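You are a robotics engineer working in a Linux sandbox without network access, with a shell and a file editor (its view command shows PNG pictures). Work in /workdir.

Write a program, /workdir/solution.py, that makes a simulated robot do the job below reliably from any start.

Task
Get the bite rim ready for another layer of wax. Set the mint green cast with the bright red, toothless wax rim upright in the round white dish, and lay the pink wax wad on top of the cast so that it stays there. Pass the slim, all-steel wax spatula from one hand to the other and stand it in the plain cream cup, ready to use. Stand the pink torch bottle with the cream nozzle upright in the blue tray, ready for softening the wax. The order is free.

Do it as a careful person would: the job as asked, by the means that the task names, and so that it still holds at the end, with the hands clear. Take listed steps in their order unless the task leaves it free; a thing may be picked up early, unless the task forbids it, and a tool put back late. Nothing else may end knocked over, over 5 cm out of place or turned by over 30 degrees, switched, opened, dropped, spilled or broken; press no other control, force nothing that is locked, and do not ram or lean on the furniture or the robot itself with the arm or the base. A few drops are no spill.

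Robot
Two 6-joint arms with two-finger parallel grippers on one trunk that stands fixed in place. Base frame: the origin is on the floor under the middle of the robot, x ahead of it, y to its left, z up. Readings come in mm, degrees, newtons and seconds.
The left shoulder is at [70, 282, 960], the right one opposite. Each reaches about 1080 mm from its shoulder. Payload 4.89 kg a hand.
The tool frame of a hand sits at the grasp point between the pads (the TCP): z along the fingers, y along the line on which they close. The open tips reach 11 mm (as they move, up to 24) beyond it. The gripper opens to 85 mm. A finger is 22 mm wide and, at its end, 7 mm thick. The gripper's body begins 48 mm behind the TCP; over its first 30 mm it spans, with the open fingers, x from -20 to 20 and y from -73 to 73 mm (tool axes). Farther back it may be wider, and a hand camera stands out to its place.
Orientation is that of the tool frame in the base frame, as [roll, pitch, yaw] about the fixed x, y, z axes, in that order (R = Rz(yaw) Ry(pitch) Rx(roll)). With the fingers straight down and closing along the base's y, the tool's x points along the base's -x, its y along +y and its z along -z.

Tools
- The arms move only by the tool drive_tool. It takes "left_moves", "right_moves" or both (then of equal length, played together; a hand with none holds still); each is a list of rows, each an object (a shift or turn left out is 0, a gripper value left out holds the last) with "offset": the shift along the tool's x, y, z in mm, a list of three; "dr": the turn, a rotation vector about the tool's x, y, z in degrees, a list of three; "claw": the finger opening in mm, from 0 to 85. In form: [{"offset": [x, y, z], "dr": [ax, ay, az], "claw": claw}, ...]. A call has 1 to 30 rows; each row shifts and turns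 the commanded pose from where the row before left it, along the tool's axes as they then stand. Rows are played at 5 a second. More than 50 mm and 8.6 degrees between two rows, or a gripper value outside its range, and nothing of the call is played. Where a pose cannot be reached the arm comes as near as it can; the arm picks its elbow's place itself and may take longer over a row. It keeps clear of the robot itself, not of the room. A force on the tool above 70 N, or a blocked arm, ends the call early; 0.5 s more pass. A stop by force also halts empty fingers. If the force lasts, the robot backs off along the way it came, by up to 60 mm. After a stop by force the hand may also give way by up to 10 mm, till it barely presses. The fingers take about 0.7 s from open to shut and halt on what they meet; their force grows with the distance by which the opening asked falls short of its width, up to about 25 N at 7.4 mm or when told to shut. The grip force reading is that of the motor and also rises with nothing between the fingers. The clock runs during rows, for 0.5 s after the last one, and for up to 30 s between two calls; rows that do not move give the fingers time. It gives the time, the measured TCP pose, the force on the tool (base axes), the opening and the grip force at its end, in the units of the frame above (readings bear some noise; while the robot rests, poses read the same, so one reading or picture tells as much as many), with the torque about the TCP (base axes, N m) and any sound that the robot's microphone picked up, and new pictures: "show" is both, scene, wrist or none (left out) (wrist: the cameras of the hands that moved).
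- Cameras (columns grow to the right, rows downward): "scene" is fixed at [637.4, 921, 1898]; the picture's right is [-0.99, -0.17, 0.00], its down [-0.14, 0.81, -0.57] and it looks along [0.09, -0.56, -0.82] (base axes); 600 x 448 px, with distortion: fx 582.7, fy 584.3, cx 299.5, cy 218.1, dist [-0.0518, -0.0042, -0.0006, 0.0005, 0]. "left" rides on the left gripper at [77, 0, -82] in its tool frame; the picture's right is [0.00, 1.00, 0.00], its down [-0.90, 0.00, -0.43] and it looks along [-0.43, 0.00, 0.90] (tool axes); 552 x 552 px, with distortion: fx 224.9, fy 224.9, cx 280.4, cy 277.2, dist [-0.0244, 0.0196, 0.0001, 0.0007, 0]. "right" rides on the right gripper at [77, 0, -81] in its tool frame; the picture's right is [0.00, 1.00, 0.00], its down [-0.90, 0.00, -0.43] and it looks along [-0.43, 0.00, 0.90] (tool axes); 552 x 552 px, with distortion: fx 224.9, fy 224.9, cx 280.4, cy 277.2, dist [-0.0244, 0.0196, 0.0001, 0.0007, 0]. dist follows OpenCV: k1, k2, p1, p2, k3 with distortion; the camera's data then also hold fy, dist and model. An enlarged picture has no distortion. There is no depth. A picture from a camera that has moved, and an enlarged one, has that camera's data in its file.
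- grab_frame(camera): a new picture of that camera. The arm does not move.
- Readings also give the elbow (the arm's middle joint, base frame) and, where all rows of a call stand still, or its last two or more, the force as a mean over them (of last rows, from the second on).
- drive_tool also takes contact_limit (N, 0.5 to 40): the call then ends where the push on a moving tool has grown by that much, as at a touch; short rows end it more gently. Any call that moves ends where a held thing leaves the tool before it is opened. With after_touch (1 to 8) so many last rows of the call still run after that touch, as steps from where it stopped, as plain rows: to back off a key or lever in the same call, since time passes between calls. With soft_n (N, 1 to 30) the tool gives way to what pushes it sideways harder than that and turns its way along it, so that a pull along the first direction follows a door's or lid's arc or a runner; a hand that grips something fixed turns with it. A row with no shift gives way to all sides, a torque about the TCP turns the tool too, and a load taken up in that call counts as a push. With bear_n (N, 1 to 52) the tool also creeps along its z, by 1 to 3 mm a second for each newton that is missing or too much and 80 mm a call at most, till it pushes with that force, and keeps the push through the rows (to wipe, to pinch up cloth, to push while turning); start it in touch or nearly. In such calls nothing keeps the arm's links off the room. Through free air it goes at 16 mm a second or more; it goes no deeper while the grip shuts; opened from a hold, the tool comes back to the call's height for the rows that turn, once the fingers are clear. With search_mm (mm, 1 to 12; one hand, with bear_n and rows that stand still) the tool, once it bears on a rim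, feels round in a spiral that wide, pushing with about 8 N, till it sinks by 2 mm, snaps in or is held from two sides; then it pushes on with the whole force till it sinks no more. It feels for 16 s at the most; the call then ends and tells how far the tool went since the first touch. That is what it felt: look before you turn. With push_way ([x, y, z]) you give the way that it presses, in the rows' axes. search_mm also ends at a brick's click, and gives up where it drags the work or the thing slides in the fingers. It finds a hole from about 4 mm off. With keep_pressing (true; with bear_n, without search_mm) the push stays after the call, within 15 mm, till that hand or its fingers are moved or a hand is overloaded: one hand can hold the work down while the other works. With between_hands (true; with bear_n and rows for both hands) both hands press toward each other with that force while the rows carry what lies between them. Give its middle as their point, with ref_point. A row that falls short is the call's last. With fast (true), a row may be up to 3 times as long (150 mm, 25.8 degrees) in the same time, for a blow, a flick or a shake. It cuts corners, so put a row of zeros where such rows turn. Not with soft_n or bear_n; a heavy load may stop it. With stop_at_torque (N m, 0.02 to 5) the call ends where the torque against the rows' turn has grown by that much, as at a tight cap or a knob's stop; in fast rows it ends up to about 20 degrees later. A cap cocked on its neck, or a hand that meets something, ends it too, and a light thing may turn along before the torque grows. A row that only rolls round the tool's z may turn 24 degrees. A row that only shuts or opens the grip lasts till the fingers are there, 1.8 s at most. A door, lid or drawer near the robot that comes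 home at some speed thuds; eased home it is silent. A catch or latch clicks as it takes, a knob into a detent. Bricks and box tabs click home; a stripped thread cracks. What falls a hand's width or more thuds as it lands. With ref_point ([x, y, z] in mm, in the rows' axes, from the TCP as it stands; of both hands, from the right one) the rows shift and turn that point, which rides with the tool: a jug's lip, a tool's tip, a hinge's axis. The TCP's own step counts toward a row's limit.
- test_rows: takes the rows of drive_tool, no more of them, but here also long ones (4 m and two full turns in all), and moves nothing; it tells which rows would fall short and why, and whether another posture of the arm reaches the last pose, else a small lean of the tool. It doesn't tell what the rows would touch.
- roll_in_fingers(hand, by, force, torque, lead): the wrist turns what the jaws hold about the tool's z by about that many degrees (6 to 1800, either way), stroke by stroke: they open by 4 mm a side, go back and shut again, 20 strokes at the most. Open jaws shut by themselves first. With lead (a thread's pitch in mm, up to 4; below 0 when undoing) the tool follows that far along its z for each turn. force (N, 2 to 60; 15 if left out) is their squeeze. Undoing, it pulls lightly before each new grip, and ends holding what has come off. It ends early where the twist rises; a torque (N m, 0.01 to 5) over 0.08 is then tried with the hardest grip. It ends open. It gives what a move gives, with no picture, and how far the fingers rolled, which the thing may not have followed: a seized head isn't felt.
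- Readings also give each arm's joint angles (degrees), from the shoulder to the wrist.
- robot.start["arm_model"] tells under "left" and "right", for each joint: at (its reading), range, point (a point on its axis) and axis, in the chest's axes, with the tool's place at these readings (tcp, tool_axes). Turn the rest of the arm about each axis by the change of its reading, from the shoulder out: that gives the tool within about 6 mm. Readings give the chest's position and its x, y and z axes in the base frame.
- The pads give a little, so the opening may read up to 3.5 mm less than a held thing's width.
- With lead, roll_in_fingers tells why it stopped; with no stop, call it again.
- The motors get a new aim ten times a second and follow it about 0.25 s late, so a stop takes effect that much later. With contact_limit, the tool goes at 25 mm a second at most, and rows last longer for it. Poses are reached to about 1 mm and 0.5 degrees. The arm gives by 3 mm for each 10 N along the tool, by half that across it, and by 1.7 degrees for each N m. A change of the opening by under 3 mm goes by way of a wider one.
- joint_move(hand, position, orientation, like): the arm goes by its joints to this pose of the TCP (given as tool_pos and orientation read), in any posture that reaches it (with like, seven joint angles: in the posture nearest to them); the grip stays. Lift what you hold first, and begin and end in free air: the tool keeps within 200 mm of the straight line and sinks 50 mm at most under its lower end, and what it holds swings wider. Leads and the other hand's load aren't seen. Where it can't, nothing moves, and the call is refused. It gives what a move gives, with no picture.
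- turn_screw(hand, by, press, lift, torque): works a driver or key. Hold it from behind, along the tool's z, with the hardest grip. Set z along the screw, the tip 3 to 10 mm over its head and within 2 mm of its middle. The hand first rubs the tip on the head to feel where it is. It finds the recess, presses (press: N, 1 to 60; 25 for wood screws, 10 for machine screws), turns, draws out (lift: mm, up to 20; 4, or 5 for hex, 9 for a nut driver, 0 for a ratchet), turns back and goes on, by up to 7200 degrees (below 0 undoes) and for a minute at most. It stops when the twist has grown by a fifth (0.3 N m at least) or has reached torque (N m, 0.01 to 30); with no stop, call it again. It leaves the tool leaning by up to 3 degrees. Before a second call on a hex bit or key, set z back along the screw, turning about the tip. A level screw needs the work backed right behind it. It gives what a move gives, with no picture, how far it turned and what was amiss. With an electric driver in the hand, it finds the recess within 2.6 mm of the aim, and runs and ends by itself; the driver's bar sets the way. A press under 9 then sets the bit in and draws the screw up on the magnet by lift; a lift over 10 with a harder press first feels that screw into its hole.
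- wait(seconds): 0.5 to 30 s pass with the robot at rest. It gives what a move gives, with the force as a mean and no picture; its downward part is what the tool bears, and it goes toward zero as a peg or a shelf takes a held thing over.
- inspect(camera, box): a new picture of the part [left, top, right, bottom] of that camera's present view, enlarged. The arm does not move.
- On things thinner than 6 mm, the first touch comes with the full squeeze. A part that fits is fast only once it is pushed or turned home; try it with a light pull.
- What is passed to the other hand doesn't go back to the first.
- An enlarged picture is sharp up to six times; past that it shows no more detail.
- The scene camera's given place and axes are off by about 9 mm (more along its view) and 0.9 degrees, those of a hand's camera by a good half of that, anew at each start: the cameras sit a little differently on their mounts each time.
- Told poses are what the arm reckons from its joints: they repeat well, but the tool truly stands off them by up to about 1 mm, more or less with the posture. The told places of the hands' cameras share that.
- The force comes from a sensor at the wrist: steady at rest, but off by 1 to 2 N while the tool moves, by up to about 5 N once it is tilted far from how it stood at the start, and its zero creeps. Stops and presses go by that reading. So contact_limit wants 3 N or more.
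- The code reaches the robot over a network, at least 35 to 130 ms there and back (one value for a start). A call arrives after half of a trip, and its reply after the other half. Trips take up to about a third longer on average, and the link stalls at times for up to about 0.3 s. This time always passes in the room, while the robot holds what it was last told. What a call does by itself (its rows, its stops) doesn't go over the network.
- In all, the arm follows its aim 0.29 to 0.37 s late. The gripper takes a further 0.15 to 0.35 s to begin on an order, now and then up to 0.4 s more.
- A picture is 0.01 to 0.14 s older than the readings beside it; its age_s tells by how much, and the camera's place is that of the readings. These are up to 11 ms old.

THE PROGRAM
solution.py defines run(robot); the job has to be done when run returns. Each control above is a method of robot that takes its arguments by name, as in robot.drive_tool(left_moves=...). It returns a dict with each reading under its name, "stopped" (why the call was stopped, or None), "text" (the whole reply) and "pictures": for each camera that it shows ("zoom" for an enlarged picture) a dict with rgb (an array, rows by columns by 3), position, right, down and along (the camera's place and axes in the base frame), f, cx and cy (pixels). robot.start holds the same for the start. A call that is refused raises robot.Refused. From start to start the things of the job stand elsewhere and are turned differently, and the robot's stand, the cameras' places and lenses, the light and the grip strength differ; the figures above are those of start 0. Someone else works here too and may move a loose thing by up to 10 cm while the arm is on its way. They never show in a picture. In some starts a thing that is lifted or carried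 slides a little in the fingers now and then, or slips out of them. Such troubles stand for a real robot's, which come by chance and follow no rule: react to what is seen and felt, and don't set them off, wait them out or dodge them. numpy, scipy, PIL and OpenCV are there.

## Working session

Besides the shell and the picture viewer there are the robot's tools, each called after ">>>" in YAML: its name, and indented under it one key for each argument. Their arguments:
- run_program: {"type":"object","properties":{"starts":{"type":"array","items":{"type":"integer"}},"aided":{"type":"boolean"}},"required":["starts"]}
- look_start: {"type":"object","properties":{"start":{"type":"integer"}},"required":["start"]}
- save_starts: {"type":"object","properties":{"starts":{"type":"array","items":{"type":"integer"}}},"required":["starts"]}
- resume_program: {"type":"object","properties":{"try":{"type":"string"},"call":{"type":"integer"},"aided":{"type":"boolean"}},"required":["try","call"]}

Start 0 reads:
time_s: 0.0
left_tool_pos: [517.0, 319.9, 1105.5]
left_orientation: [-180.0, 0.0, 180.0]
left_wrist_force: [0.0, 0.0, 0.0]
left_ft_torque: [0.0, 0.0, 0.0]
left_opening: 85.3
left_grasp_force: 0.2
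left_joint angles: [-4.3, -5.6, 0.0, 100.8, 95.1, 90.0, -4.3]
left_elbow: [19.2, 409.9, 1383.0]
right_tool_pos: [532.6, -173.2, 1100.5]
right_orientation: [179.9, 0.1, 179.8]
right_wrist_force: [0.0, 0.0, 0.0]
right_ft_torque: [0.0, 0.0, 0.0]
right_opening: 85.3
right_grasp_force: 0.1
right_joint angles: [13.0, 3.5, 0.0, 92.6, 96.3, 89.9, 13.1]
right_elbow: [84.1, -406.9, 1383.8]
chest position: [-0.1, -0.1, 959.9]
chest axes: [[1.0, -0.0002, 0.0], [0.0002, 1.0, 0.0], [0.0, 0.0, 1.0]]
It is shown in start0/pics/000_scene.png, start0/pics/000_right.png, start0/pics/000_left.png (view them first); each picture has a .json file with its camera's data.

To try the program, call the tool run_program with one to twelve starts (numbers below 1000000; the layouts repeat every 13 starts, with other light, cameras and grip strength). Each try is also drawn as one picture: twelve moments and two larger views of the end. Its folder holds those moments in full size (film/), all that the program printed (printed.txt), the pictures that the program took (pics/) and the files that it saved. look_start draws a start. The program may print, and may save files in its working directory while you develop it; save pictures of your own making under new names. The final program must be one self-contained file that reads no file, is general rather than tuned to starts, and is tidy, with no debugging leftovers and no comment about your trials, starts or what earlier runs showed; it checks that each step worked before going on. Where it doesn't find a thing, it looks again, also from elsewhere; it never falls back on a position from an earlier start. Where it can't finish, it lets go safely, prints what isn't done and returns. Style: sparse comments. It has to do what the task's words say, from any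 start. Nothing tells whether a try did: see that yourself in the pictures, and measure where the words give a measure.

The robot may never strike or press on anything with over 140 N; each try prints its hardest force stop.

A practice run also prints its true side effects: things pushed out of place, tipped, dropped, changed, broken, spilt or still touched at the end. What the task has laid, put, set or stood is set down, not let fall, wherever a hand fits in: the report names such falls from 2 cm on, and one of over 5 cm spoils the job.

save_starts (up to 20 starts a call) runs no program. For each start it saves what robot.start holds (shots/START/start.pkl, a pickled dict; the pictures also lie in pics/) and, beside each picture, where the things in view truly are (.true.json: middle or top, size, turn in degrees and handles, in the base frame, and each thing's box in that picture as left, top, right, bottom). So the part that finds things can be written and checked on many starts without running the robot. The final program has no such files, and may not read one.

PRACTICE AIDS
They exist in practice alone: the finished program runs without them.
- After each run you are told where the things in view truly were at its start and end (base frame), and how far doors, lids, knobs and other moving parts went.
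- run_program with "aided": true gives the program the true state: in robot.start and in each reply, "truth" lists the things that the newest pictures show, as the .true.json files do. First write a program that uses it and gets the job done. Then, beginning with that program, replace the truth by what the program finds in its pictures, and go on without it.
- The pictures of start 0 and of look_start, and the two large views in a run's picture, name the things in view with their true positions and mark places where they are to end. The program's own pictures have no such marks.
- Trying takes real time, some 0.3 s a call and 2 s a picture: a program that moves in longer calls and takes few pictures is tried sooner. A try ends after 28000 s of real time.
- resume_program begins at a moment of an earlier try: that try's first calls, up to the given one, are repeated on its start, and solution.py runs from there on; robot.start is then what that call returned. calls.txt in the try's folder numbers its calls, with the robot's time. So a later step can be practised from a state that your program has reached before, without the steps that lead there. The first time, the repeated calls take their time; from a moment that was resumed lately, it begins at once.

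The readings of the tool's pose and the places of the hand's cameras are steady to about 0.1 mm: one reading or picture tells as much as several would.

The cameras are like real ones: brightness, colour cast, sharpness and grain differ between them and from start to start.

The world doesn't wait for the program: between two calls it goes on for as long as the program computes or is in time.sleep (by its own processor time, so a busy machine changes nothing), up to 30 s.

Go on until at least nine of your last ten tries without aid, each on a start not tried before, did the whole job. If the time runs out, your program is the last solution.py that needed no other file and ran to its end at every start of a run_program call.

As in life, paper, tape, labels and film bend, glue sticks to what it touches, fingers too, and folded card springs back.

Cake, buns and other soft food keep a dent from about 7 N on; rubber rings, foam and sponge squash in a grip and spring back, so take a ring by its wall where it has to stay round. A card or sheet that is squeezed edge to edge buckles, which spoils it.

```bash
cd /workdir; ls -laR . | head -50; cat start0/pics/*.json; nproc; free -g; python3 -c "import cv2, scipy, numpy; print(cv2.__version__, scipy.__version__, numpy.__version__)"; pip list 2>/dev/null
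```

```text
.:
total 16
drwxr-xr-x  4 agent agent 4096 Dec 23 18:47 .
drwxr-xr-x 22 root  root  4096 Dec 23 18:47 ..
drwxr-xr-x  2 agent agent 4096 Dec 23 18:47 pics
drwxr-xr-x  3 agent agent 4096 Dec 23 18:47 start0

./pics:
total 8
drwxr-xr-x 2 agent agent 4096 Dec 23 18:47 .
drwxr-xr-x 4 agent agent 4096 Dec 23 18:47 ..

./start0:
total 12
drwxr-xr-x 3 agent agent 4096 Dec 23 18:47 .
drwxr-xr-x 4 agent agent 4096 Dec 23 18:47 ..
drwxr-xr-x 2 agent agent 4096 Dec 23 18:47 pics

./start0/pics:
total 1272
drwxr-xr-x 2 agent agent   4096 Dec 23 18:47 .
drwxr-xr-x 3 agent agent   4096 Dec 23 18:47 ..
-rw-r--r-- 1 agent agent    273 Jan  1  1970 000_left.json
-rw-r--r-- 1 agent agent 418216 Jan  1  1970 000_left.png
-rw-r--r-- 1 agent agent    271 Jan  1  1970 000_right.json
-rw-r--r-- 1 agent agent 469740 Jan  1  1970 000_right.png
-rw-r--r-- 1 agent agent    276 Jan  1  1970 000_scene.json
-rw-r--r-- 1 agent agent 388070 Jan  1  1970 000_scene.png
{"position": [440.8, 318.6, 1187.3], "right": [0.0007, 1.0, -0.0003], "down": [0.9029, -0.0006, 0.4298], "along": [0.4298, -0.0005, -0.9029], "f": 224.9, "cx": 280.4, "cy": 277.2, "fy": 224.9, "dist": [-0.0244, 0.0196, 0.0001, 0.0007, 0], "model": "radial", "age_s": 0.031}{"position": [455.6, -173.6, 1182.1], "right": [0.0029, 1.0, 0.002], "down": [0.9018, -0.0035, 0.4321], "along": [0.4321, 0.0006, -0.9018], "f": 224.9, "cx": 280.4, "cy": 277.2, "fy": 224.9, "dist": [-0.0244, 0.0196, 0.0001, 0.0007, 0], "model": "radial", "age_s": 0.044}{"position": [637.4, 921.0, 1898.0], "right": [-0.986, -0.1665, 0.0], "down": [-0.1371, 0.8121, -0.5672], "along": [0.0944, -0.5593, -0.8236], "f": 582.7, "cx": 299.5, "cy": 218.1, "fy": 584.3, "dist": [-0.0518, -0.0042, -0.0006, 0.0005, 0], "model": "radial", "age_s": 0.096}2
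               total        used        free      shared  buff/cache   available
Mem:               3           0           3           0           0           3
Swap:              0           0           0
4.12.0 1.16.1 2.3.5
```

View /workdir/start0/pics/000_scene.png

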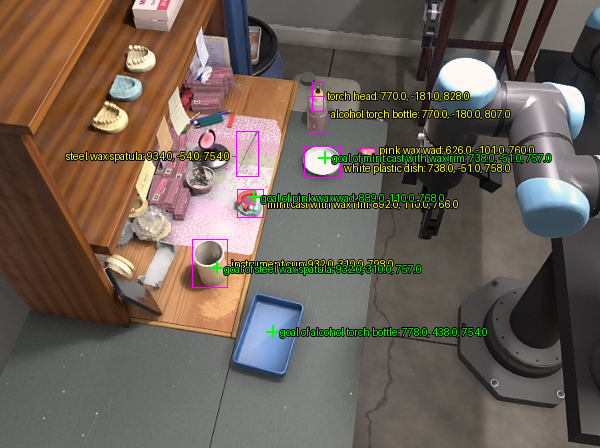

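View /workdir/start0/pics/000_left.png

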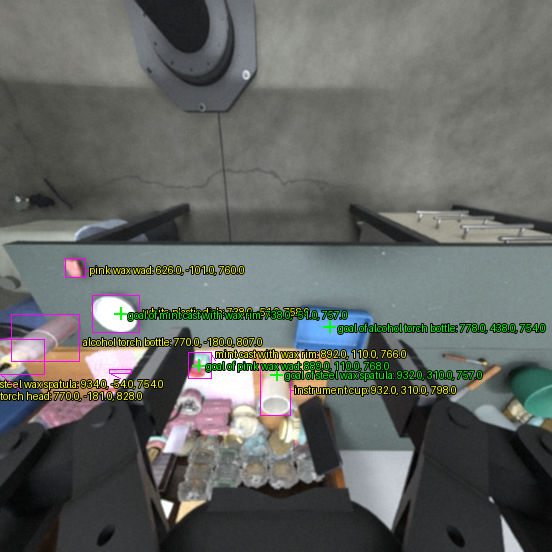

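View /workdir/start0/pics/000_right.png

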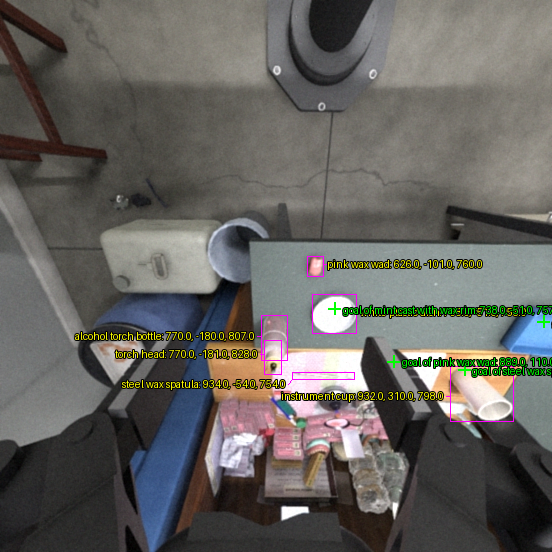

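>>> save_starts:
  starts: [0,1,2,3,4,5,6,7,8,9,10,11,12,13,14,15,16,17,18,19]

```text
shots/0: start.pkl, pics/000_scene.true.json, pics/000_right.true.json, pics/000_left.true.json
shots/1: start.pkl, pics/000_scene.true.json, pics/000_right.true.json, pics/000_left.true.json
shots/2: start.pkl, pics/000_scene.true.json, pics/000_right.true.json, pics/000_left.true.json
shots/3: start.pkl, pics/000_scene.true.json, pics/000_right.true.json, pics/000_left.true.json
shots/4: start.pkl, pics/000_scene.true.json, pics/000_right.true.json, pics/000_left.true.json
shots/5: start.pkl, pics/000_scene.true.json, pics/000_right.true.json, pics/000_left.true.json
shots/6: start.pkl, pics/000_scene.true.json, pics/000_right.true.json, pics/000_left.true.json
shots/7: start.pkl, pics/000_scene.true.json, pics/000_right.true.json, pics/000_left.true.json
shots/8: start.pkl, pics/000_scene.true.json, pics/000_right.true.json, pics/000_left.true.json
shots/9: start.pkl, pics/000_scene.true.json, pics/000_right.true.json, pics/000_left.true.json
shots/10: start.pkl, pics/000_scene.true.json, pics/000_right.true.json, pics/000_left.true.json
shots/11: start.pkl, pics/000_scene.true.json, pics/000_right.true.json, pics/000_left.true.json
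shots/12: start.pkl, pics/000_scene.true.json, pics/000_right.true.json, pics/000_left.true.json
shots/13: start.pkl, pics/000_scene.true.json, pics/000_right.true.json, pics/000_left.true.json
shots/14: start.pkl, pics/000_scene.true.json, pics/000_right.true.json, pics/000_left.true.json
shots/15: start.pkl, pics/000_scene.true.json, pics/000_right.true.json, pics/000_left.true.json
shots/16: start.pkl, pics/000_scene.true.json, pics/000_right.true.json, pics/000_left.true.json
shots/17: start.pkl, pics/000_scene.true.json, pics/000_right.true.json, pics/000_left.true.json
shots/18: start.pkl, pics/000_scene.true.json, pics/000_right.true.json, pics/000_left.true.json
shots/19: start.pkl, pics/000_scene.true.json, pics/000_right.true.json, pics/000_left.true.json
```

```bash
cd /workdir; ls shots/0 shots/0/pics; cat shots/0/pics/000_scene.true.json; echo; python3 -c "
import pickle
s=pickle.load(open('shots/0/start.pkl','rb'))
for k,v in s.items():
    if k=='pictures':
        for c,p in v.items(): print(c,{a:(b if a!='rgb' else b.shape) for a,b in p.items()})
    else: print(k,repr(v))
"
```

```text
shots/0:
pics
start.pkl

shots/0/pics:
000_left.json
000_left.png
000_left.true.json
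000_right.json
000_right.png
000_right.true.json
000_scene.json
000_scene.png
000_scene.true.json
{"time_s": 0.0, "things": [{"name": "mint cast with wax rim", "centre": [892.0, 110.0, 766.0], "size": [63.0, 60.0, 31.0], "yaw": 91.0, "tilt": 0, "foot_top_z": [751.0, 782.0], "box": [237, 189, 263, 217]}, {"name": "white plastic dish", "centre": [738.0, -51.0, 758.0], "size": [94.0, 92.0, 16.0], "yaw": 146.0, "tilt": 0, "foot_top_z": [750.0, 766.0], "box": [304, 146, 340, 177]}, {"name": "steel wax spatula", "centre": [934.0, -54.0, 754.0], "size": [165.0, 7.0, 6.0], "yaw": -98.0, "tilt": 0, "foot_top_z": [751.0, 757.0], "box": [236, 131, 258, 176]}, {"name": "instrument cup", "centre": [932.0, 310.0, 798.0], "size": [68.0, 66.0, 95.0], "yaw": -179.0, "tilt": 0, "foot_top_z": [750.0, 845.0], "box": [192, 239, 227, 287]}, {"name": "alcohol torch bottle", "centre": [770.0, -180.0, 807.0], "size": [51.0, 50.0, 114.0], "yaw": -90.0, "tilt": 0, "foot_top_z": [750.0, 864.0], "box": [307, 96, 327, 132]}, {"name": "finished tray", "top": [778.0, 438.0, 754.0], "size": [154.0, 104.0], "yaw": -95.0}, {"name": "pink wax wad", "centre": [626.0, -101.0, 760.0], "size": [26.0, 40.0, 20.0], "yaw": -95.0, "tilt": 0, "foot_top_z": [750.0, 770.0], "box": [360, 148, 375, 158]}, {"name": "torch head", "centre": [770.0, -181.0, 828.0], "size": [32.0, 30.0, 140.0], "yaw": -90.0, "tilt": 0, "foot_top_z": [758.0, 898.0], "box": [312, 82, 323, 111]}]}
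stopped None
text 'time_s: 0.0\nleft_tool_pos: [517.0, 319.9, 1105.5]\nleft_orientation: [-180.0, 0.0, 180.0]\nleft_wrist_force: [0.0, 0.0, 0.0]\nleft_ft_torque: [0.0, 0.0, 0.0]\nleft_opening: 85.3\nleft_grasp_force: 0.2\nleft_joint angles: [-4.3, -5.6, 0.0, 100.8, 95.1, 90.0, -4.3]\nleft_elbow: [19.2, 409.9, 1383.0]\nright_tool_pos: [532.6, -173.2, 1100.5]\nright_orientation: [179.9, 0.1, 179.8]\nright_wrist_force: [0.0, 0.0, 0.0]\nright_ft_torque: [0.0, 0.0, 0.0]\nright_opening: 85.3\nright_grasp_force: 0.1\nright_joint angles: [13.0, 3.5, 0.0, 92.6, 96.3, 89.9, 13.1]\nright_elbow: [84.1, -406.9, 1383.8]\nchest position: [-0.1, -0.1, 959.9]\nchest axes: [[1.0, -0.0002, 0.0], [0.0002, 1.0, 0.0], [0.0, 0.0, 1.0]]'
time_s 0.0
left_tool_pos [517.0, 319.9, 1105.5]
left_orientation [-180.0, 0.0, 180.0]
left_wrist_force [0.0, 0.0, 0.0]
left_ft_torque [0.0, 0.0, 0.0]
left_opening 85.3
left_grasp_force 0.2
left_joint angles [-4.3, -5.6, 0.0, 100.8, 95.1, 90.0, -4.3]
left_elbow [19.2, 409.9, 1383.0]
right_tool_pos [532.6, -173.2, 1100.5]
right_orientation [179.9, 0.1, 179.8]
right_wrist_force [0.0, 0.0, 0.0]
right_ft_torque [0.0, 0.0, 0.0]
right_opening 85.3
right_grasp_force 0.1
right_joint angles [13.0, 3.5, 0.0, 92.6, 96.3, 89.9, 13.1]
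right_elbow [84.1, -406.9, 1383.8]
chest position [-0.1, -0.1, 959.9]
chest axes [[1.0, -0.0002, 0.0], [0.0002, 1.0, 0.0], [0.0, 0.0, 1.0]]
scene {'position': array([ 637.4,  921. , 1898. ]), 'right': array([-0.986 , -0.1665,  0.    ]), 'down': array([-0.1371,  0.8121, -0.5672]), 'along': array([ 0.0944, -0.5593, -0.8236]), 'f': 582.7, 'cx': 299.5, 'cy': 218.1, 'fy': 584.3, 'dist': array([-0.0518, -0.0042, -0.0006,  0.0005,  0.    ]), 'model': 'radial', 'age_s': 0.096, 'rgb': (448, 600, 3)}
right {'position': array([ 455.6, -173.6, 1182.1]), 'right': array([0.0029, 1.    , 0.002 ]), 'down': array([ 0.9018, -0.0035,  0.4321]), 'along': array([ 4.321e-01,  6.000e-04, -9.018e-01]), 'f': 224.9, 'cx': 280.4, 'cy': 277.2, 'fy': 224.9, 'dist': array([-0.0244,  0.0196,  0.0001,  0.0007,  0.    ]), 'model': 'radial', 'age_s': 0.044, 'rgb': (552, 552, 3)}
left {'position': array([ 440.8,  318.6, 1187.3]), 'right': array([ 7.e-04,  1.e+00, -3.e-04]), 'down': array([ 9.029e-01, -6.000e-04,  4.298e-01]), 'along': array([ 4.298e-01, -5.000e-04, -9.029e-01]), 'f': 224.9, 'cx': 280.4, 'cy': 277.2, 'fy': 224.9, 'dist': array([-0.0244,  0.0196,  0.0001,  0.0007,  0.    ]), 'model': 'radial', 'age_s': 0.031, 'rgb': (552, 552, 3)}
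arm_model {'left': {'at': [-4.32, -5.65, 0.0, 100.83, 95.14, 90.0, -4.33], 'range': [[-170.0, 170.0], [-95.0, 112.0], [0.0, 0.0], [2.0, 164.0], [-66.0, 273.0], [-170.0, 170.0], [-175.0, 175.0]], 'point': [[60.0, 420.0, 0.0], [70.4, 282.4, 0.0], [70.4, 282.4, 0.0], [18.8, 409.9, 422.9], [408.1, 439.3, 387.5], [417.7, 312.6, 387.5], [517.3, 320.1, 287.5]], 'axis': [[0.0, 0.0, -1.0], [-0.0753, 0.9972, 0.0], [0.0, 0.0, 0.0], [-0.0753, 0.9972, 0.0], [0.0753, -0.9972, 0.0], [0.9972, 0.0753, -0.0007], [0.0007, 0.0001, 1.0]], 'slides': [False, False, False, False, False, False, False], 'tcp': [517.2, 320.1, 145.4], 'tool_axes': [[-1.0, 0.0003, 0.0007], [0.0003, 1.0, -0.0001], [-0.0007, -0.0001, -1.0]]}, 'right': {'at': [12.98, 3.49, 0.0, 92.64, 96.27, 89.92, 13.13], 'range': [[-170.0, 170.0], [-95.0, 112.0], [0.0, 0.0], [2.0, 164.0], [-66.0, 273.0], [-170.0, 170.0], [-175.0, 175.0]], 'point': [[60.0, -420.0, 0.0], [29.0, -285.5, 0.0], [29.0, -285.5, 0.0], [83.6, -407.4, 424.2], [463.4, -319.8, 382.4], [434.9, -196.1, 382.4], [532.6, -173.4, 282.6]], 'axis': [[0.0, 0.0, 1.0], [-0.2246, 0.9744, 0.0], [0.0, 0.0, 0.0], [-0.2246, 0.9744, 0.0], [0.2246, -0.9744, 0.0], [-0.9744, -0.2246, -0.0025], [0.0021, 0.0018, -1.0]], 'slides': [False, False, False, False, False, False, False], 'tcp': [532.9, -173.2, 140.6], 'tool_axes': [[-1.0, 0.0026, -0.0021], [0.0026, 1.0, 0.0019], [0.0021, 0.0018, -1.0]]}}
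```

```bash
cd /workdir; python3 -c "
import json,pickle
for i in range(20):
    s=pickle.load(open(f'shots/{i}/start.pkl','rb'))
    print('==',i, s['left_tool_pos'], s['right_tool_pos'], s['chest position'], s['chest axes'][0], s['pictures']['scene']['position'], s['pictures']['scene']['along'], s['pictures']['scene']['f'],s['pictures']['left']['f'])
    th={}
    for c in ['scene','left','right']:
        for t in json.load(open(f'shots/{i}/pics/000_{c}.true.json'))['things']: th[t['name']]=t
    for n,t in sorted(th.items()):
        print('   ',n, t.get('centre',t.get('top')), t['size'], t['yaw'], t.get('tilt'), t.get('foot_top_z'))
"
python3 -c "
from PIL import Image
ims=[Image.open(f'/workdir/shots/{i}/pics/000_scene.png') for i in range(20)]
for k in range(0,20,6):
    W=Image.new('RGB',(1800,896))
    for j,im in enumerate(ims[k:k+6]): W.paste(im,((j%3)*600,(j//3)*448))
    W.save(f'/workdir/pics/m{k}.png')
"
```

```text
== 0 [517.0, 319.9, 1105.5] [532.6, -173.2, 1100.5] [-0.1, -0.1, 959.9] [1.0, -0.0002, 0.0] [ 637.4  921.  1898. ] [ 0.0944 -0.5593 -0.8236] 582.7 224.9
    alcohol torch bottle [770.0, -180.0, 807.0] [51.0, 50.0, 114.0] -90.0 0 [750.0, 864.0]
    finished tray [778.0, 438.0, 754.0] [154.0, 104.0] -95.0 None None
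    instrument cup [932.0, 310.0, 798.0] [68.0, 66.0, 95.0] -179.0 0 [750.0, 845.0]
    mint cast with wax rim [892.0, 110.0, 766.0] [63.0, 60.0, 31.0] 91.0 0 [751.0, 782.0]
    pink wax wad [626.0, -101.0, 760.0] [26.0, 40.0, 20.0] -95.0 0 [750.0, 770.0]
    steel wax spatula [934.0, -54.0, 754.0] [165.0, 7.0, 6.0] -98.0 0 [751.0, 757.0]
    torch head [770.0, -181.0, 828.0] [32.0, 30.0, 140.0] -90.0 0 [758.0, 898.0]
    white plastic dish [738.0, -51.0, 758.0] [94.0, 92.0, 16.0] 146.0 0 [750.0, 766.0]
== 1 [546.2, 305.0, 1113.0] [544.6, -133.3, 1060.6] [-0.1, -0.0, 960.0] [1.0, -0.0002, 0.0] [ 646.9 1019.6 1795.8] [-0.0202 -0.6674 -0.7444] 582.7 224.9
    alcohol torch bottle [720.0, -180.0, 807.0] [51.0, 50.0, 114.0] -90.0 0 [750.0, 864.0]
    blue job tray [628.0, 303.0, 765.0] [160.0, 110.0, 30.0] 68.0 0 [750.0, 780.0]
    finished tray [628.0, 303.0, 754.0] [154.0, 104.0] 68.0 None None
    instrument cup [833.0, 371.0, 798.0] [68.0, 66.0, 95.0] 156.0 0 [750.0, 845.0]
    mint cast with wax rim [842.0, 174.0, 766.0] [63.0, 60.0, 31.0] -19.0 0 [751.0, 782.0]
    pink wax wad [616.0, -71.0, 760.0] [26.0, 40.0, 20.0] 60.0 0 [750.0, 770.0]
    steel wax spatula [875.0, -119.0, 754.0] [165.0, 7.0, 6.0] -85.0 0 [751.0, 757.0]
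    torch head [720.0, -181.0, 828.0] [32.0, 30.0, 140.0] -90.0 0 [758.0, 898.0]
    white plastic dish [678.0, 60.0, 758.0] [94.0, 92.0, 16.0] -166.0 0 [750.0, 766.0]
== 2 [603.4, 323.3, 1078.5] [580.7, -146.7, 1097.4] [0.1, -0.1, 959.9] [1.0, -0.0002, 0.0] [1014.  -970.2 2084.9] [-0.2031  0.6468 -0.7351] 582.7 224.9
    alcohol torch bottle [720.0, -180.0, 807.0] [51.0, 50.0, 114.0] -90.0 0 [750.0, 864.0]
    blue job tray [646.0, 330.0, 765.0] [160.0, 110.0, 30.0] 77.0 0 [750.0, 780.0]
    finished tray [646.0, 330.0, 754.0] [154.0, 104.0] 77.0 None None
    instrument cup [892.0, 296.0, 798.0] [68.0, 66.0, 95.0] 14.0 0 [750.0, 845.0]
    mint cast with wax rim [839.0, 86.0, 766.0] [63.0, 60.0, 31.0] -23.0 0 [751.0, 782.0]
    pink wax wad [557.0, 37.0, 760.0] [26.0, 40.0, 20.0] 132.0 0 [750.0, 770.0]
    steel wax spatula [869.0, -74.0, 754.0] [165.0, 7.0, 6.0] -75.0 0 [751.0, 757.0]
    torch head [720.0, -181.0, 828.0] [32.0, 30.0, 140.0] -90.0 0 [758.0, 898.0]
    white note [991.0, -138.0, 1012.0] [51.0, 83.0, 8.0] -90.0 90 [970.0, 1053.0]
    white plastic dish [690.0, -2.0, 758.0] [94.0, 92.0, 16.0] -46.0 0 [750.0, 766.0]
== 3 [547.2, 413.8, 1084.0] [556.6, -64.8, 1105.7] [-0.0, 0.1, 959.9] [1.0, -0.0002, 0.0] [ 796.8  892.7 1418. ] [-0.2564 -0.7439 -0.6172] 582.7 224.9
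    alcohol torch bottle [670.0, -130.0, 807.0] [51.0, 50.0, 114.0] -90.0 0 [750.0, 864.0]
    blue job tray [577.0, 403.0, 765.0] [160.0, 110.0, 30.0] -51.0 0 [750.0, 780.0]
    cream note [935.0, 122.0, 1012.0] [80.0, 93.0, 20.0] -90.0 90 [966.0, 1059.0]
    finished tray [577.0, 403.0, 754.0] [154.0, 104.0] -51.0 None None
    instrument cup [795.0, 423.0, 798.0] [68.0, 66.0, 95.0] -172.0 0 [750.0, 845.0]
    mint cast with wax rim [827.0, 171.0, 766.0] [63.0, 60.0, 31.0] 20.0 0 [751.0, 782.0]
    pink wax wad [722.0, 34.0, 760.0] [26.0, 40.0, 20.0] 113.0 0 [750.0, 770.0]
    steel wax spatula [800.0, -53.0, 754.0] [165.0, 7.0, 6.0] -79.0 0 [751.0, 757.0]
    torch head [670.0, -131.0, 828.0] [32.0, 30.0, 140.0] -90.0 0 [758.0, 898.0]
    white note [941.0, -87.0, 1012.0] [51.0, 83.0, 8.0] -90.0 90 [970.0, 1053.0]
    white plastic dish [518.0, 51.0, 758.0] [94.0, 92.0, 16.0] -7.0 0 [750.0, 766.0]
    yellow note [942.0, 318.0, 1027.0] [84.0, 58.0, 5.0] -90.0 90 [998.0, 1057.0]
== 4 [654.3, 252.9, 1062.8] [635.2, -308.5, 1085.1] [0.0, 0.0, 959.9] [1.0, -0.0002, 0.0] [ 882.7 -676.2 1495.5] [-0.321   0.6376 -0.7003] 423.2 224.9
    alcohol torch bottle [670.0, -330.0, 807.0] [51.0, 50.0, 114.0] -90.0 0 [750.0, 864.0]
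    beige note [943.0, 3.0, 1012.0] [56.0, 83.0, 4.0] -90.0 90 [971.0, 1053.0]
    black phone [963.0, 270.0, 829.0] [76.0, 164.0, 10.0] -46.0 71 [750.0, 908.0]
    blue job tray [622.0, 289.0, 765.0] [160.0, 110.0, 30.0] -101.0 0 [750.0, 780.0]
    cream note [935.0, -78.0, 1012.0] [80.0, 93.0, 20.0] -90.0 90 [966.0, 1059.0]
    cream study cast [1037.0, -161.0, 1074.0] [63.0, 60.0, 30.0] -76.0 0 [1059.0, 1088.0]
    finished tray [622.0, 289.0, 754.0] [154.0, 104.0] -101.0 None None
    instrument cup [864.0, 160.0, 798.0] [68.0, 66.0, 95.0] 62.0 0 [750.0, 845.0]
    mint cast with wax rim [862.0, 56.0, 766.0] [63.0, 60.0, 31.0] -12.0 0 [751.0, 782.0]
    pink wax wad [763.0, -359.0, 760.0] [26.0, 40.0, 20.0] 60.0 0 [750.0, 770.0]
    red wax strip [902.0, -309.0, 753.0] [46.0, 12.0, 5.0] -90.0 0 [751.0, 756.0]
    steel wax spatula [809.0, -211.0, 754.0] [165.0, 7.0, 6.0] -117.0 0 [751.0, 757.0]
    torch head [670.0, -331.0, 828.0] [32.0, 30.0, 140.0] -90.0 0 [758.0, 898.0]
    white note [941.0, -287.0, 1012.0] [51.0, 83.0, 8.0] -90.0 90 [970.0, 1053.0]
    white plastic dish [517.0, -292.0, 758.0] [94.0, 92.0, 16.0] -96.0 0 [750.0, 766.0]
    yellow note [942.0, 118.0, 1027.0] [84.0, 58.0, 5.0] -90.0 90 [998.0, 1057.0]
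== 5 [568.4, 468.7, 1155.8] [470.1, -63.8, 1134.2] [0.0, -0.1, 960.1] [1.0, 0.0, 0.0] [ 906.6  873.5 1389.8] [-0.2727 -0.7713 -0.575 ] 453.5 224.9
    alcohol torch bottle [770.0, -130.0, 807.0] [51.0, 50.0, 114.0] -90.0 0 [750.0, 864.0]
    blue job tray [740.0, 419.0, 765.0] [160.0, 110.0, 30.0] -57.0 0 [750.0, 780.0]
    finished tray [740.0, 419.0, 754.0] [154.0, 104.0] -57.0 None None
    instrument cup [918.0, 431.0, 798.0] [68.0, 66.0, 95.0] -112.0 0 [750.0, 845.0]
    mint cast with wax rim [891.0, 216.0, 766.0] [63.0, 60.0, 31.0] -107.0 0 [751.0, 782.0]
    pink wax wad [600.0, 104.0, 760.0] [26.0, 40.0, 20.0] 21.0 0 [750.0, 770.0]
    steel wax spatula [882.0, -26.0, 754.0] [165.0, 7.0, 6.0] 92.0 0 [751.0, 757.0]
    torch head [770.0, -131.0, 828.0] [32.0, 30.0, 140.0] -90.0 0 [758.0, 898.0]
    white plastic dish [721.0, 145.0, 758.0] [94.0, 92.0, 16.0] -74.0 0 [750.0, 766.0]
== 6 [499.7, 255.3, 1078.5] [541.6, -144.0, 1153.4] [-0.1, 0.2, 959.8] [1.0, 0.0, 0.0] [ 677.   608.4 1624.9] [-0.1483 -0.473  -0.8685] 531.1 224.9
    alcohol torch bottle [620.0, -180.0, 807.0] [51.0, 50.0, 114.0] -90.0 0 [750.0, 864.0]
    beige note [893.0, 153.0, 1012.0] [56.0, 83.0, 4.0] -90.0 90 [971.0, 1053.0]
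    blue job tray [561.0, 304.0, 765.0] [160.0, 110.0, 30.0] -47.0 0 [750.0, 780.0]
    cream note [885.0, 72.0, 1012.0] [80.0, 93.0, 20.0] -90.0 90 [966.0, 1059.0]
    finished tray [561.0, 304.0, 754.0] [154.0, 104.0] -47.0 None None
    instrument cup [749.0, 384.0, 798.0] [68.0, 66.0, 95.0] 141.0 0 [750.0, 845.0]
    mint cast with wax rim [787.0, 204.0, 766.0] [63.0, 60.0, 31.0] -88.0 0 [751.0, 782.0]
    pink wax wad [527.0, -150.0, 760.0] [26.0, 40.0, 20.0] 114.0 0 [750.0, 770.0]
    steel wax spatula [738.0, -69.0, 754.0] [165.0, 7.0, 6.0] 84.0 0 [751.0, 757.0]
    torch head [620.0, -181.0, 828.0] [32.0, 30.0, 140.0] -90.0 0 [758.0, 898.0]
    white note [891.0, -137.0, 1012.0] [51.0, 83.0, 8.0] -90.0 90 [970.0, 1053.0]
    white plastic dish [527.0, 8.0, 758.0] [94.0, 92.0, 16.0] -128.0 0 [750.0, 766.0]
    yellow note [892.0, 268.0, 1027.0] [84.0, 58.0, 5.0] -90.0 90 [998.0, 1057.0]
== 7 [526.4, 192.5, 1107.2] [503.7, -332.5, 1109.7] [-0.0, 0.1, 960.0] [1.0, 0.0, 0.0] [ 703.7 -596.  1582.3] [-0.0673  0.6414 -0.7643] 434.7 224.9
    alcohol torch bottle [670.0, -330.0, 807.0] [51.0, 50.0, 114.0] -90.0 0 [750.0, 864.0]
    blue job tray [588.0, 95.0, 765.0] [160.0, 110.0, 30.0] 137.0 0 [750.0, 780.0]
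    finished tray [588.0, 95.0, 754.0] [154.0, 104.0] 137.0 None None
    instrument cup [792.0, 187.0, 798.0] [68.0, 66.0, 95.0] -140.0 0 [750.0, 845.0]
    mint cast with wax rim [887.0, 22.0, 766.0] [63.0, 60.0, 31.0] -106.0 0 [751.0, 782.0]
    pink wax wad [626.0, -227.0, 760.0] [26.0, 40.0, 20.0] 14.0 0 [750.0, 770.0]
    steel wax spatula [827.0, -226.0, 754.0] [165.0, 7.0, 6.0] 94.0 0 [751.0, 757.0]
    torch head [670.0, -331.0, 828.0] [32.0, 30.0, 140.0] -90.0 0 [758.0, 898.0]
    white plastic dish [632.0, -99.0, 758.0] [94.0, 92.0, 16.0] -49.0 0 [750.0, 766.0]
    yellow note [942.0, 118.0, 1027.0] [84.0, 58.0, 5.0] -90.0 90 [998.0, 1057.0]
== 8 [477.3, 294.1, 1114.3] [469.3, -68.3, 1127.5] [-0.2, -0.1, 959.8] [1.0, 0.0, 0.0] [ 898.   713.1 1666. ] [-0.2306 -0.5483 -0.8039] 429.6 224.9
    alcohol torch bottle [770.0, -130.0, 807.0] [51.0, 50.0, 114.0] -90.0 0 [750.0, 864.0]
    finished tray [731.0, 428.0, 754.0] [154.0, 104.0] -74.0 None None
    instrument cup [907.0, 458.0, 798.0] [68.0, 66.0, 95.0] 71.0 0 [750.0, 845.0]
    mint cast with wax rim [950.0, 223.0, 766.0] [63.0, 60.0, 31.0] 13.0 0 [751.0, 782.0]
    pink wax wad [766.0, 29.0, 760.0] [26.0, 40.0, 20.0] -176.0 0 [750.0, 770.0]
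    steel wax spatula [922.0, -79.0, 754.0] [165.0, 7.0, 6.0] 106.0 0 [751.0, 757.0]
    torch head [770.0, -131.0, 828.0] [32.0, 30.0, 140.0] -90.0 0 [758.0, 898.0]
    white plastic dish [671.0, 110.0, 758.0] [94.0, 92.0, 16.0] 92.0 0 [750.0, 766.0]
== 9 [625.4, 262.2, 1098.1] [521.5, -207.2, 1148.0] [-0.1, -0.0, 960.0] [1.0, -0.0002, 0.0] [ 930.   553.4 1535.7] [-0.3351 -0.6107 -0.7175] 441.7 224.9
    alcohol torch bottle [720.0, -280.0, 807.0] [51.0, 50.0, 114.0] -90.0 0 [750.0, 864.0]
    beige note [993.0, 53.0, 1012.0] [56.0, 83.0, 4.0] -90.0 90 [971.0, 1053.0]
    blue job tray [706.0, 186.0, 765.0] [160.0, 110.0, 30.0] -46.0 0 [750.0, 780.0]
    finished tray [706.0, 186.0, 754.0] [154.0, 104.0] -46.0 None None
    instrument cup [876.0, 240.0, 798.0] [68.0, 66.0, 95.0] -16.0 0 [750.0, 845.0]
    mint cast with wax rim [890.0, 85.0, 766.0] [63.0, 60.0, 31.0] -159.0 0 [751.0, 782.0]
    pink wax wad [843.0, -325.0, 760.0] [26.0, 40.0, 20.0] 105.0 0 [750.0, 770.0]
    steel wax spatula [862.0, -140.0, 754.0] [165.0, 7.0, 6.0] -93.0 0 [751.0, 757.0]
    torch head [720.0, -281.0, 828.0] [32.0, 30.0, 140.0] -90.0 0 [758.0, 898.0]
    white plastic dish [620.0, -134.0, 758.0] [94.0, 92.0, 16.0] 123.0 0 [750.0, 766.0]
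    yellow note [992.0, 168.0, 1027.0] [84.0, 58.0, 5.0] -90.0 90 [998.0, 1057.0]
== 10 [547.5, 236.8, 1067.4] [533.2, -174.3, 1088.0] [0.0, 0.0, 960.1] [1.0, -0.0002, 0.0] [ 505.8 -688.9 1922.8] [ 0.2145  0.6186 -0.7558] 582.7 224.9
    alcohol torch bottle [820.0, -230.0, 807.0] [51.0, 50.0, 114.0] -90.0 0 [750.0, 864.0]
    blue job tray [769.0, 334.0, 765.0] [160.0, 110.0, 30.0] 132.0 0 [750.0, 780.0]
    finished tray [769.0, 334.0, 754.0] [154.0, 104.0] 132.0 None None
    instrument cup [967.0, 349.0, 798.0] [68.0, 66.0, 95.0] 165.0 0 [750.0, 845.0]
    mint cast with wax rim [943.0, 52.0, 766.0] [63.0, 60.0, 31.0] 165.0 0 [751.0, 782.0]
    pink wax wad [816.0, -127.0, 760.0] [26.0, 40.0, 20.0] -59.0 0 [750.0, 770.0]
    steel wax spatula [959.0, -153.0, 754.0] [165.0, 7.0, 6.0] 65.0 0 [751.0, 757.0]
    torch head [820.0, -231.0, 828.0] [32.0, 30.0, 140.0] -90.0 0 [758.0, 898.0]
    white plastic dish [695.0, -12.0, 758.0] [94.0, 92.0, 16.0] 57.0 0 [750.0, 766.0]
== 11 [547.3, 281.5, 1074.4] [518.7, -212.6, 1074.7] [0.0, -0.1, 960.0] [1.0, -0.0002, 0.0] [ 860.4  550.2 1567. ] [-0.2783 -0.5562 -0.7831] 456.8 224.9
    alcohol torch bottle [620.0, -230.0, 807.0] [51.0, 50.0, 114.0] -90.0 0 [750.0, 864.0]
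    beige note [893.0, 103.0, 1012.0] [56.0, 83.0, 4.0] -90.0 90 [971.0, 1053.0]
    black phone [913.0, 370.0, 829.0] [76.0, 164.0, 10.0] -46.0 71 [750.0, 908.0]
    blue job tray [591.0, 214.0, 765.0] [160.0, 110.0, 30.0] 114.0 0 [750.0, 780.0]
    cream note [885.0, 22.0, 1012.0] [80.0, 93.0, 20.0] -90.0 90 [966.0, 1059.0]
    finished tray [591.0, 214.0, 754.0] [154.0, 104.0] 114.0 None None
    instrument cup [794.0, 308.0, 798.0] [68.0, 66.0, 95.0] -116.0 0 [750.0, 845.0]
    mint cast with wax rim [781.0, 163.0, 766.0] [63.0, 60.0, 31.0] -110.0 0 [751.0, 782.0]
    pink wax wad [477.0, -81.0, 760.0] [26.0, 40.0, 20.0] 159.0 0 [750.0, 770.0]
    steel wax spatula [777.0, -126.0, 754.0] [165.0, 7.0, 6.0] 94.0 0 [751.0, 757.0]
    torch head [620.0, -231.0, 828.0] [32.0, 30.0, 140.0] -90.0 0 [758.0, 898.0]
    white note [891.0, -187.0, 1012.0] [51.0, 83.0, 8.0] -90.0 90 [970.0, 1053.0]
    white plastic dish [632.0, -6.0, 758.0] [94.0, 92.0, 16.0] 120.0 0 [750.0, 766.0]
    yellow note [892.0, 218.0, 1027.0] [84.0, 58.0, 5.0] -90.0 90 [998.0, 1057.0]
== 12 [554.2, 249.4, 1110.6] [595.3, -267.7, 1165.2] [0.0, -0.0, 959.8] [1.0, -0.0002, 0.0] [ 947.8  476.1 1533.9] [-0.4177 -0.5424 -0.7289] 430.9 224.9
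    alcohol torch bottle [670.0, -330.0, 807.0] [51.0, 50.0, 114.0] -90.0 0 [750.0, 864.0]
    blue job tray [611.0, 81.0, 765.0] [160.0, 110.0, 30.0] -33.0 0 [750.0, 780.0]
    cream note [935.0, -78.0, 1012.0] [80.0, 93.0, 20.0] -90.0 90 [966.0, 1059.0]
    finished tray [611.0, 81.0, 754.0] [154.0, 104.0] -33.0 None None
    instrument cup [800.0, 246.0, 798.0] [68.0, 66.0, 95.0] -117.0 0 [750.0, 845.0]
    mint cast with wax rim [830.0, 53.0, 766.0] [63.0, 60.0, 31.0] 116.0 0 [751.0, 782.0]
    pink wax wad [686.0, -241.0, 760.0] [26.0, 40.0, 20.0] 86.0 0 [750.0, 770.0]
    steel wax spatula [794.0, -163.0, 754.0] [165.0, 7.0, 6.0] -88.0 0 [751.0, 757.0]
    torch head [670.0, -331.0, 828.0] [32.0, 30.0, 140.0] -90.0 0 [758.0, 898.0]
    white note [941.0, -287.0, 1012.0] [51.0, 83.0, 8.0] -90.0 90 [970.0, 1053.0]
    white plastic dish [705.0, -82.0, 758.0] [94.0, 92.0, 16.0] 177.0 0 [750.0, 766.0]
    yellow note [942.0, 118.0, 1027.0] [84.0, 58.0, 5.0] -90.0 90 [998.0, 1057.0]
== 13 [595.0, 334.0, 1138.4] [535.6, -165.1, 1095.4] [-0.1, -0.1, 960.0] [1.0, -0.0002, 0.0] [ 714.4 -369.8 1643.8] [-0.0121  0.5558 -0.8312] 435.5 224.9
    alcohol torch bottle [770.0, -180.0, 807.0] [51.0, 50.0, 114.0] -90.0 0 [750.0, 864.0]
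    blue job tray [778.0, 438.0, 765.0] [160.0, 110.0, 30.0] -95.0 0 [750.0, 780.0]
    finished tray [778.0, 438.0, 754.0] [154.0, 104.0] -95.0 None None
    instrument cup [932.0, 310.0, 798.0] [68.0, 66.0, 95.0] -179.0 0 [750.0, 845.0]
    mint cast with wax rim [892.0, 110.0, 766.0] [63.0, 60.0, 31.0] 91.0 0 [751.0, 782.0]
    pink wax wad [626.0, -101.0, 760.0] [26.0, 40.0, 20.0] -95.0 0 [750.0, 770.0]
    steel wax spatula [934.0, -54.0, 754.0] [165.0, 7.0, 6.0] -98.0 0 [751.0, 757.0]
    torch head [770.0, -181.0, 828.0] [32.0, 30.0, 140.0] -90.0 0 [758.0, 898.0]
    white plastic dish [738.0, -51.0, 758.0] [94.0, 92.0, 16.0] 146.0 0 [750.0, 766.0]
== 14 [601.5, 395.9, 1082.4] [535.2, -167.0, 1099.4] [0.1, 0.1, 959.9] [1.0, -0.0002, 0.0] [1040.1  522.3 1631.7] [-0.4153 -0.4502 -0.7904] 473.8 224.9
    alcohol torch bottle [720.0, -180.0, 807.0] [51.0, 50.0, 114.0] -90.0 0 [750.0, 864.0]
    blue job tray [628.0, 303.0, 765.0] [160.0, 110.0, 30.0] 68.0 0 [750.0, 780.0]
    finished tray [628.0, 303.0, 754.0] [154.0, 104.0] 68.0 None None
    instrument cup [833.0, 371.0, 798.0] [68.0, 66.0, 95.0] 156.0 0 [750.0, 845.0]
    mint cast with wax rim [842.0, 174.0, 766.0] [63.0, 60.0, 31.0] -19.0 0 [751.0, 782.0]
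    pink wax wad [616.0, -71.0, 760.0] [26.0, 40.0, 20.0] 60.0 0 [750.0, 770.0]
    steel wax spatula [875.0, -119.0, 754.0] [165.0, 7.0, 6.0] -85.0 0 [751.0, 757.0]
    torch head [720.0, -181.0, 828.0] [32.0, 30.0, 140.0] -90.0 0 [758.0, 898.0]
    white plastic dish [678.0, 60.0, 758.0] [94.0, 92.0, 16.0] -166.0 0 [750.0, 766.0]
    yellow note [992.0, 268.0, 1027.0] [84.0, 58.0, 5.0] -90.0 90 [998.0, 1057.0]
== 15 [562.2, 352.5, 1118.9] [612.6, -152.3, 1072.1] [0.0, -0.1, 959.9] [1.0, -0.0002, 0.0] [ 805.2 -603.2 1396.8] [-0.1656  0.7976 -0.5801] 454.1 224.9
    alcohol torch bottle [720.0, -180.0, 807.0] [51.0, 50.0, 114.0] -90.0 0 [750.0, 864.0]
    blue job tray [646.0, 330.0, 765.0] [160.0, 110.0, 30.0] 77.0 0 [750.0, 780.0]
    cream note [985.0, 72.0, 1012.0] [80.0, 93.0, 20.0] -90.0 90 [966.0, 1059.0]
    finished tray [646.0, 330.0, 754.0] [154.0, 104.0] 77.0 None None
    instrument cup [892.0, 296.0, 798.0] [68.0, 66.0, 95.0] 14.0 0 [750.0, 845.0]
    mint cast with wax rim [839.0, 86.0, 766.0] [63.0, 60.0, 31.0] -23.0 0 [751.0, 782.0]
    pink wax wad [557.0, 37.0, 760.0] [26.0, 40.0, 20.0] 132.0 0 [750.0, 770.0]
    steel wax spatula [869.0, -74.0, 754.0] [165.0, 7.0, 6.0] -75.0 0 [751.0, 757.0]
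    torch head [720.0, -181.0, 828.0] [32.0, 30.0, 140.0] -90.0 0 [758.0, 898.0]
    white note [991.0, -138.0, 1012.0] [51.0, 83.0, 8.0] -90.0 90 [970.0, 1053.0]
    white plastic dish [690.0, -2.0, 758.0] [94.0, 92.0, 16.0] -46.0 0 [750.0, 766.0]
    yellow note [992.0, 268.0, 1027.0] [84.0, 58.0, 5.0] -90.0 90 [998.0, 1057.0]
== 16 [530.7, 323.1, 1126.2] [534.3, -169.3, 1148.3] [0.1, 0.1, 960.0] [1.0, 0.0, 0.0] [ 950.7  711.7 1534.5] [-0.426  -0.5856 -0.6896] 442.4 224.9
    alcohol torch bottle [670.0, -130.0, 807.0] [51.0, 50.0, 114.0] -90.0 0 [750.0, 864.0]
    beige note [943.0, 203.0, 1012.0] [56.0, 83.0, 4.0] -90.0 90 [971.0, 1053.0]
    blue job tray [577.0, 403.0, 765.0] [160.0, 110.0, 30.0] -51.0 0 [750.0, 780.0]
    finished tray [577.0, 403.0, 754.0] [154.0, 104.0] -51.0 None None
    instrument cup [795.0, 423.0, 798.0] [68.0, 66.0, 95.0] -171.0 0 [750.0, 845.0]
    mint cast with wax rim [827.0, 171.0, 766.0] [63.0, 60.0, 31.0] 20.0 0 [751.0, 782.0]
    pink wax wad [722.0, 34.0, 760.0] [26.0, 40.0, 20.0] 113.0 0 [750.0, 770.0]
    steel wax spatula [800.0, -53.0, 754.0] [165.0, 7.0, 6.0] -79.0 0 [751.0, 757.0]
    torch head [670.0, -131.0, 828.0] [32.0, 30.0, 140.0] -90.0 0 [758.0, 898.0]
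    white note [941.0, -87.0, 1012.0] [51.0, 83.0, 8.0] -90.0 90 [970.0, 1053.0]
    white plastic dish [518.0, 51.0, 758.0] [94.0, 92.0, 16.0] -7.0 0 [750.0, 766.0]
    yellow note [942.0, 318.0, 1027.0] [84.0, 58.0, 5.0] -90.0 90 [998.0, 1057.0]
== 17 [574.8, 209.9, 1077.8] [629.9, -400.0, 1093.3] [0.1, 0.1, 959.9] [1.0, -0.0002, 0.0] [ 821.6 -730.7 1451.9] [-0.2762  0.7031 -0.6552] 422.4 224.9
    alcohol torch bottle [670.0, -330.0, 807.0] [51.0, 50.0, 114.0] -90.0 0 [750.0, 864.0]
    beige note [943.0, 3.0, 1012.0] [56.0, 83.0, 4.0] -90.0 90 [971.0, 1053.0]
    blue job tray [622.0, 289.0, 765.0] [160.0, 110.0, 30.0] -101.0 0 [750.0, 780.0]
    finished tray [622.0, 289.0, 754.0] [154.0, 104.0] -101.0 None None
    instrument cup [864.0, 160.0, 798.0] [68.0, 66.0, 95.0] 62.0 0 [750.0, 845.0]
    mint cast with wax rim [862.0, 56.0, 766.0] [63.0, 60.0, 31.0] -12.0 0 [751.0, 782.0]
    pink wax wad [763.0, -359.0, 760.0] [26.0, 40.0, 20.0] 60.0 0 [750.0, 770.0]
    red wax strip [902.0, -309.0, 753.0] [46.0, 12.0, 5.0] -90.0 0 [751.0, 756.0]
    steel wax spatula [809.0, -211.0, 754.0] [165.0, 7.0, 6.0] -117.0 0 [751.0, 757.0]Traceback (most recent call last):
  File "<string>", line 10, in <module>
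    print('   ',n, t.get('centre',t.get('top')), t['size'], t['yaw'], t.get('tilt'), t.get('foot_top_z'))
                                                 ~^^^^^^^^
KeyError: 'size'
```

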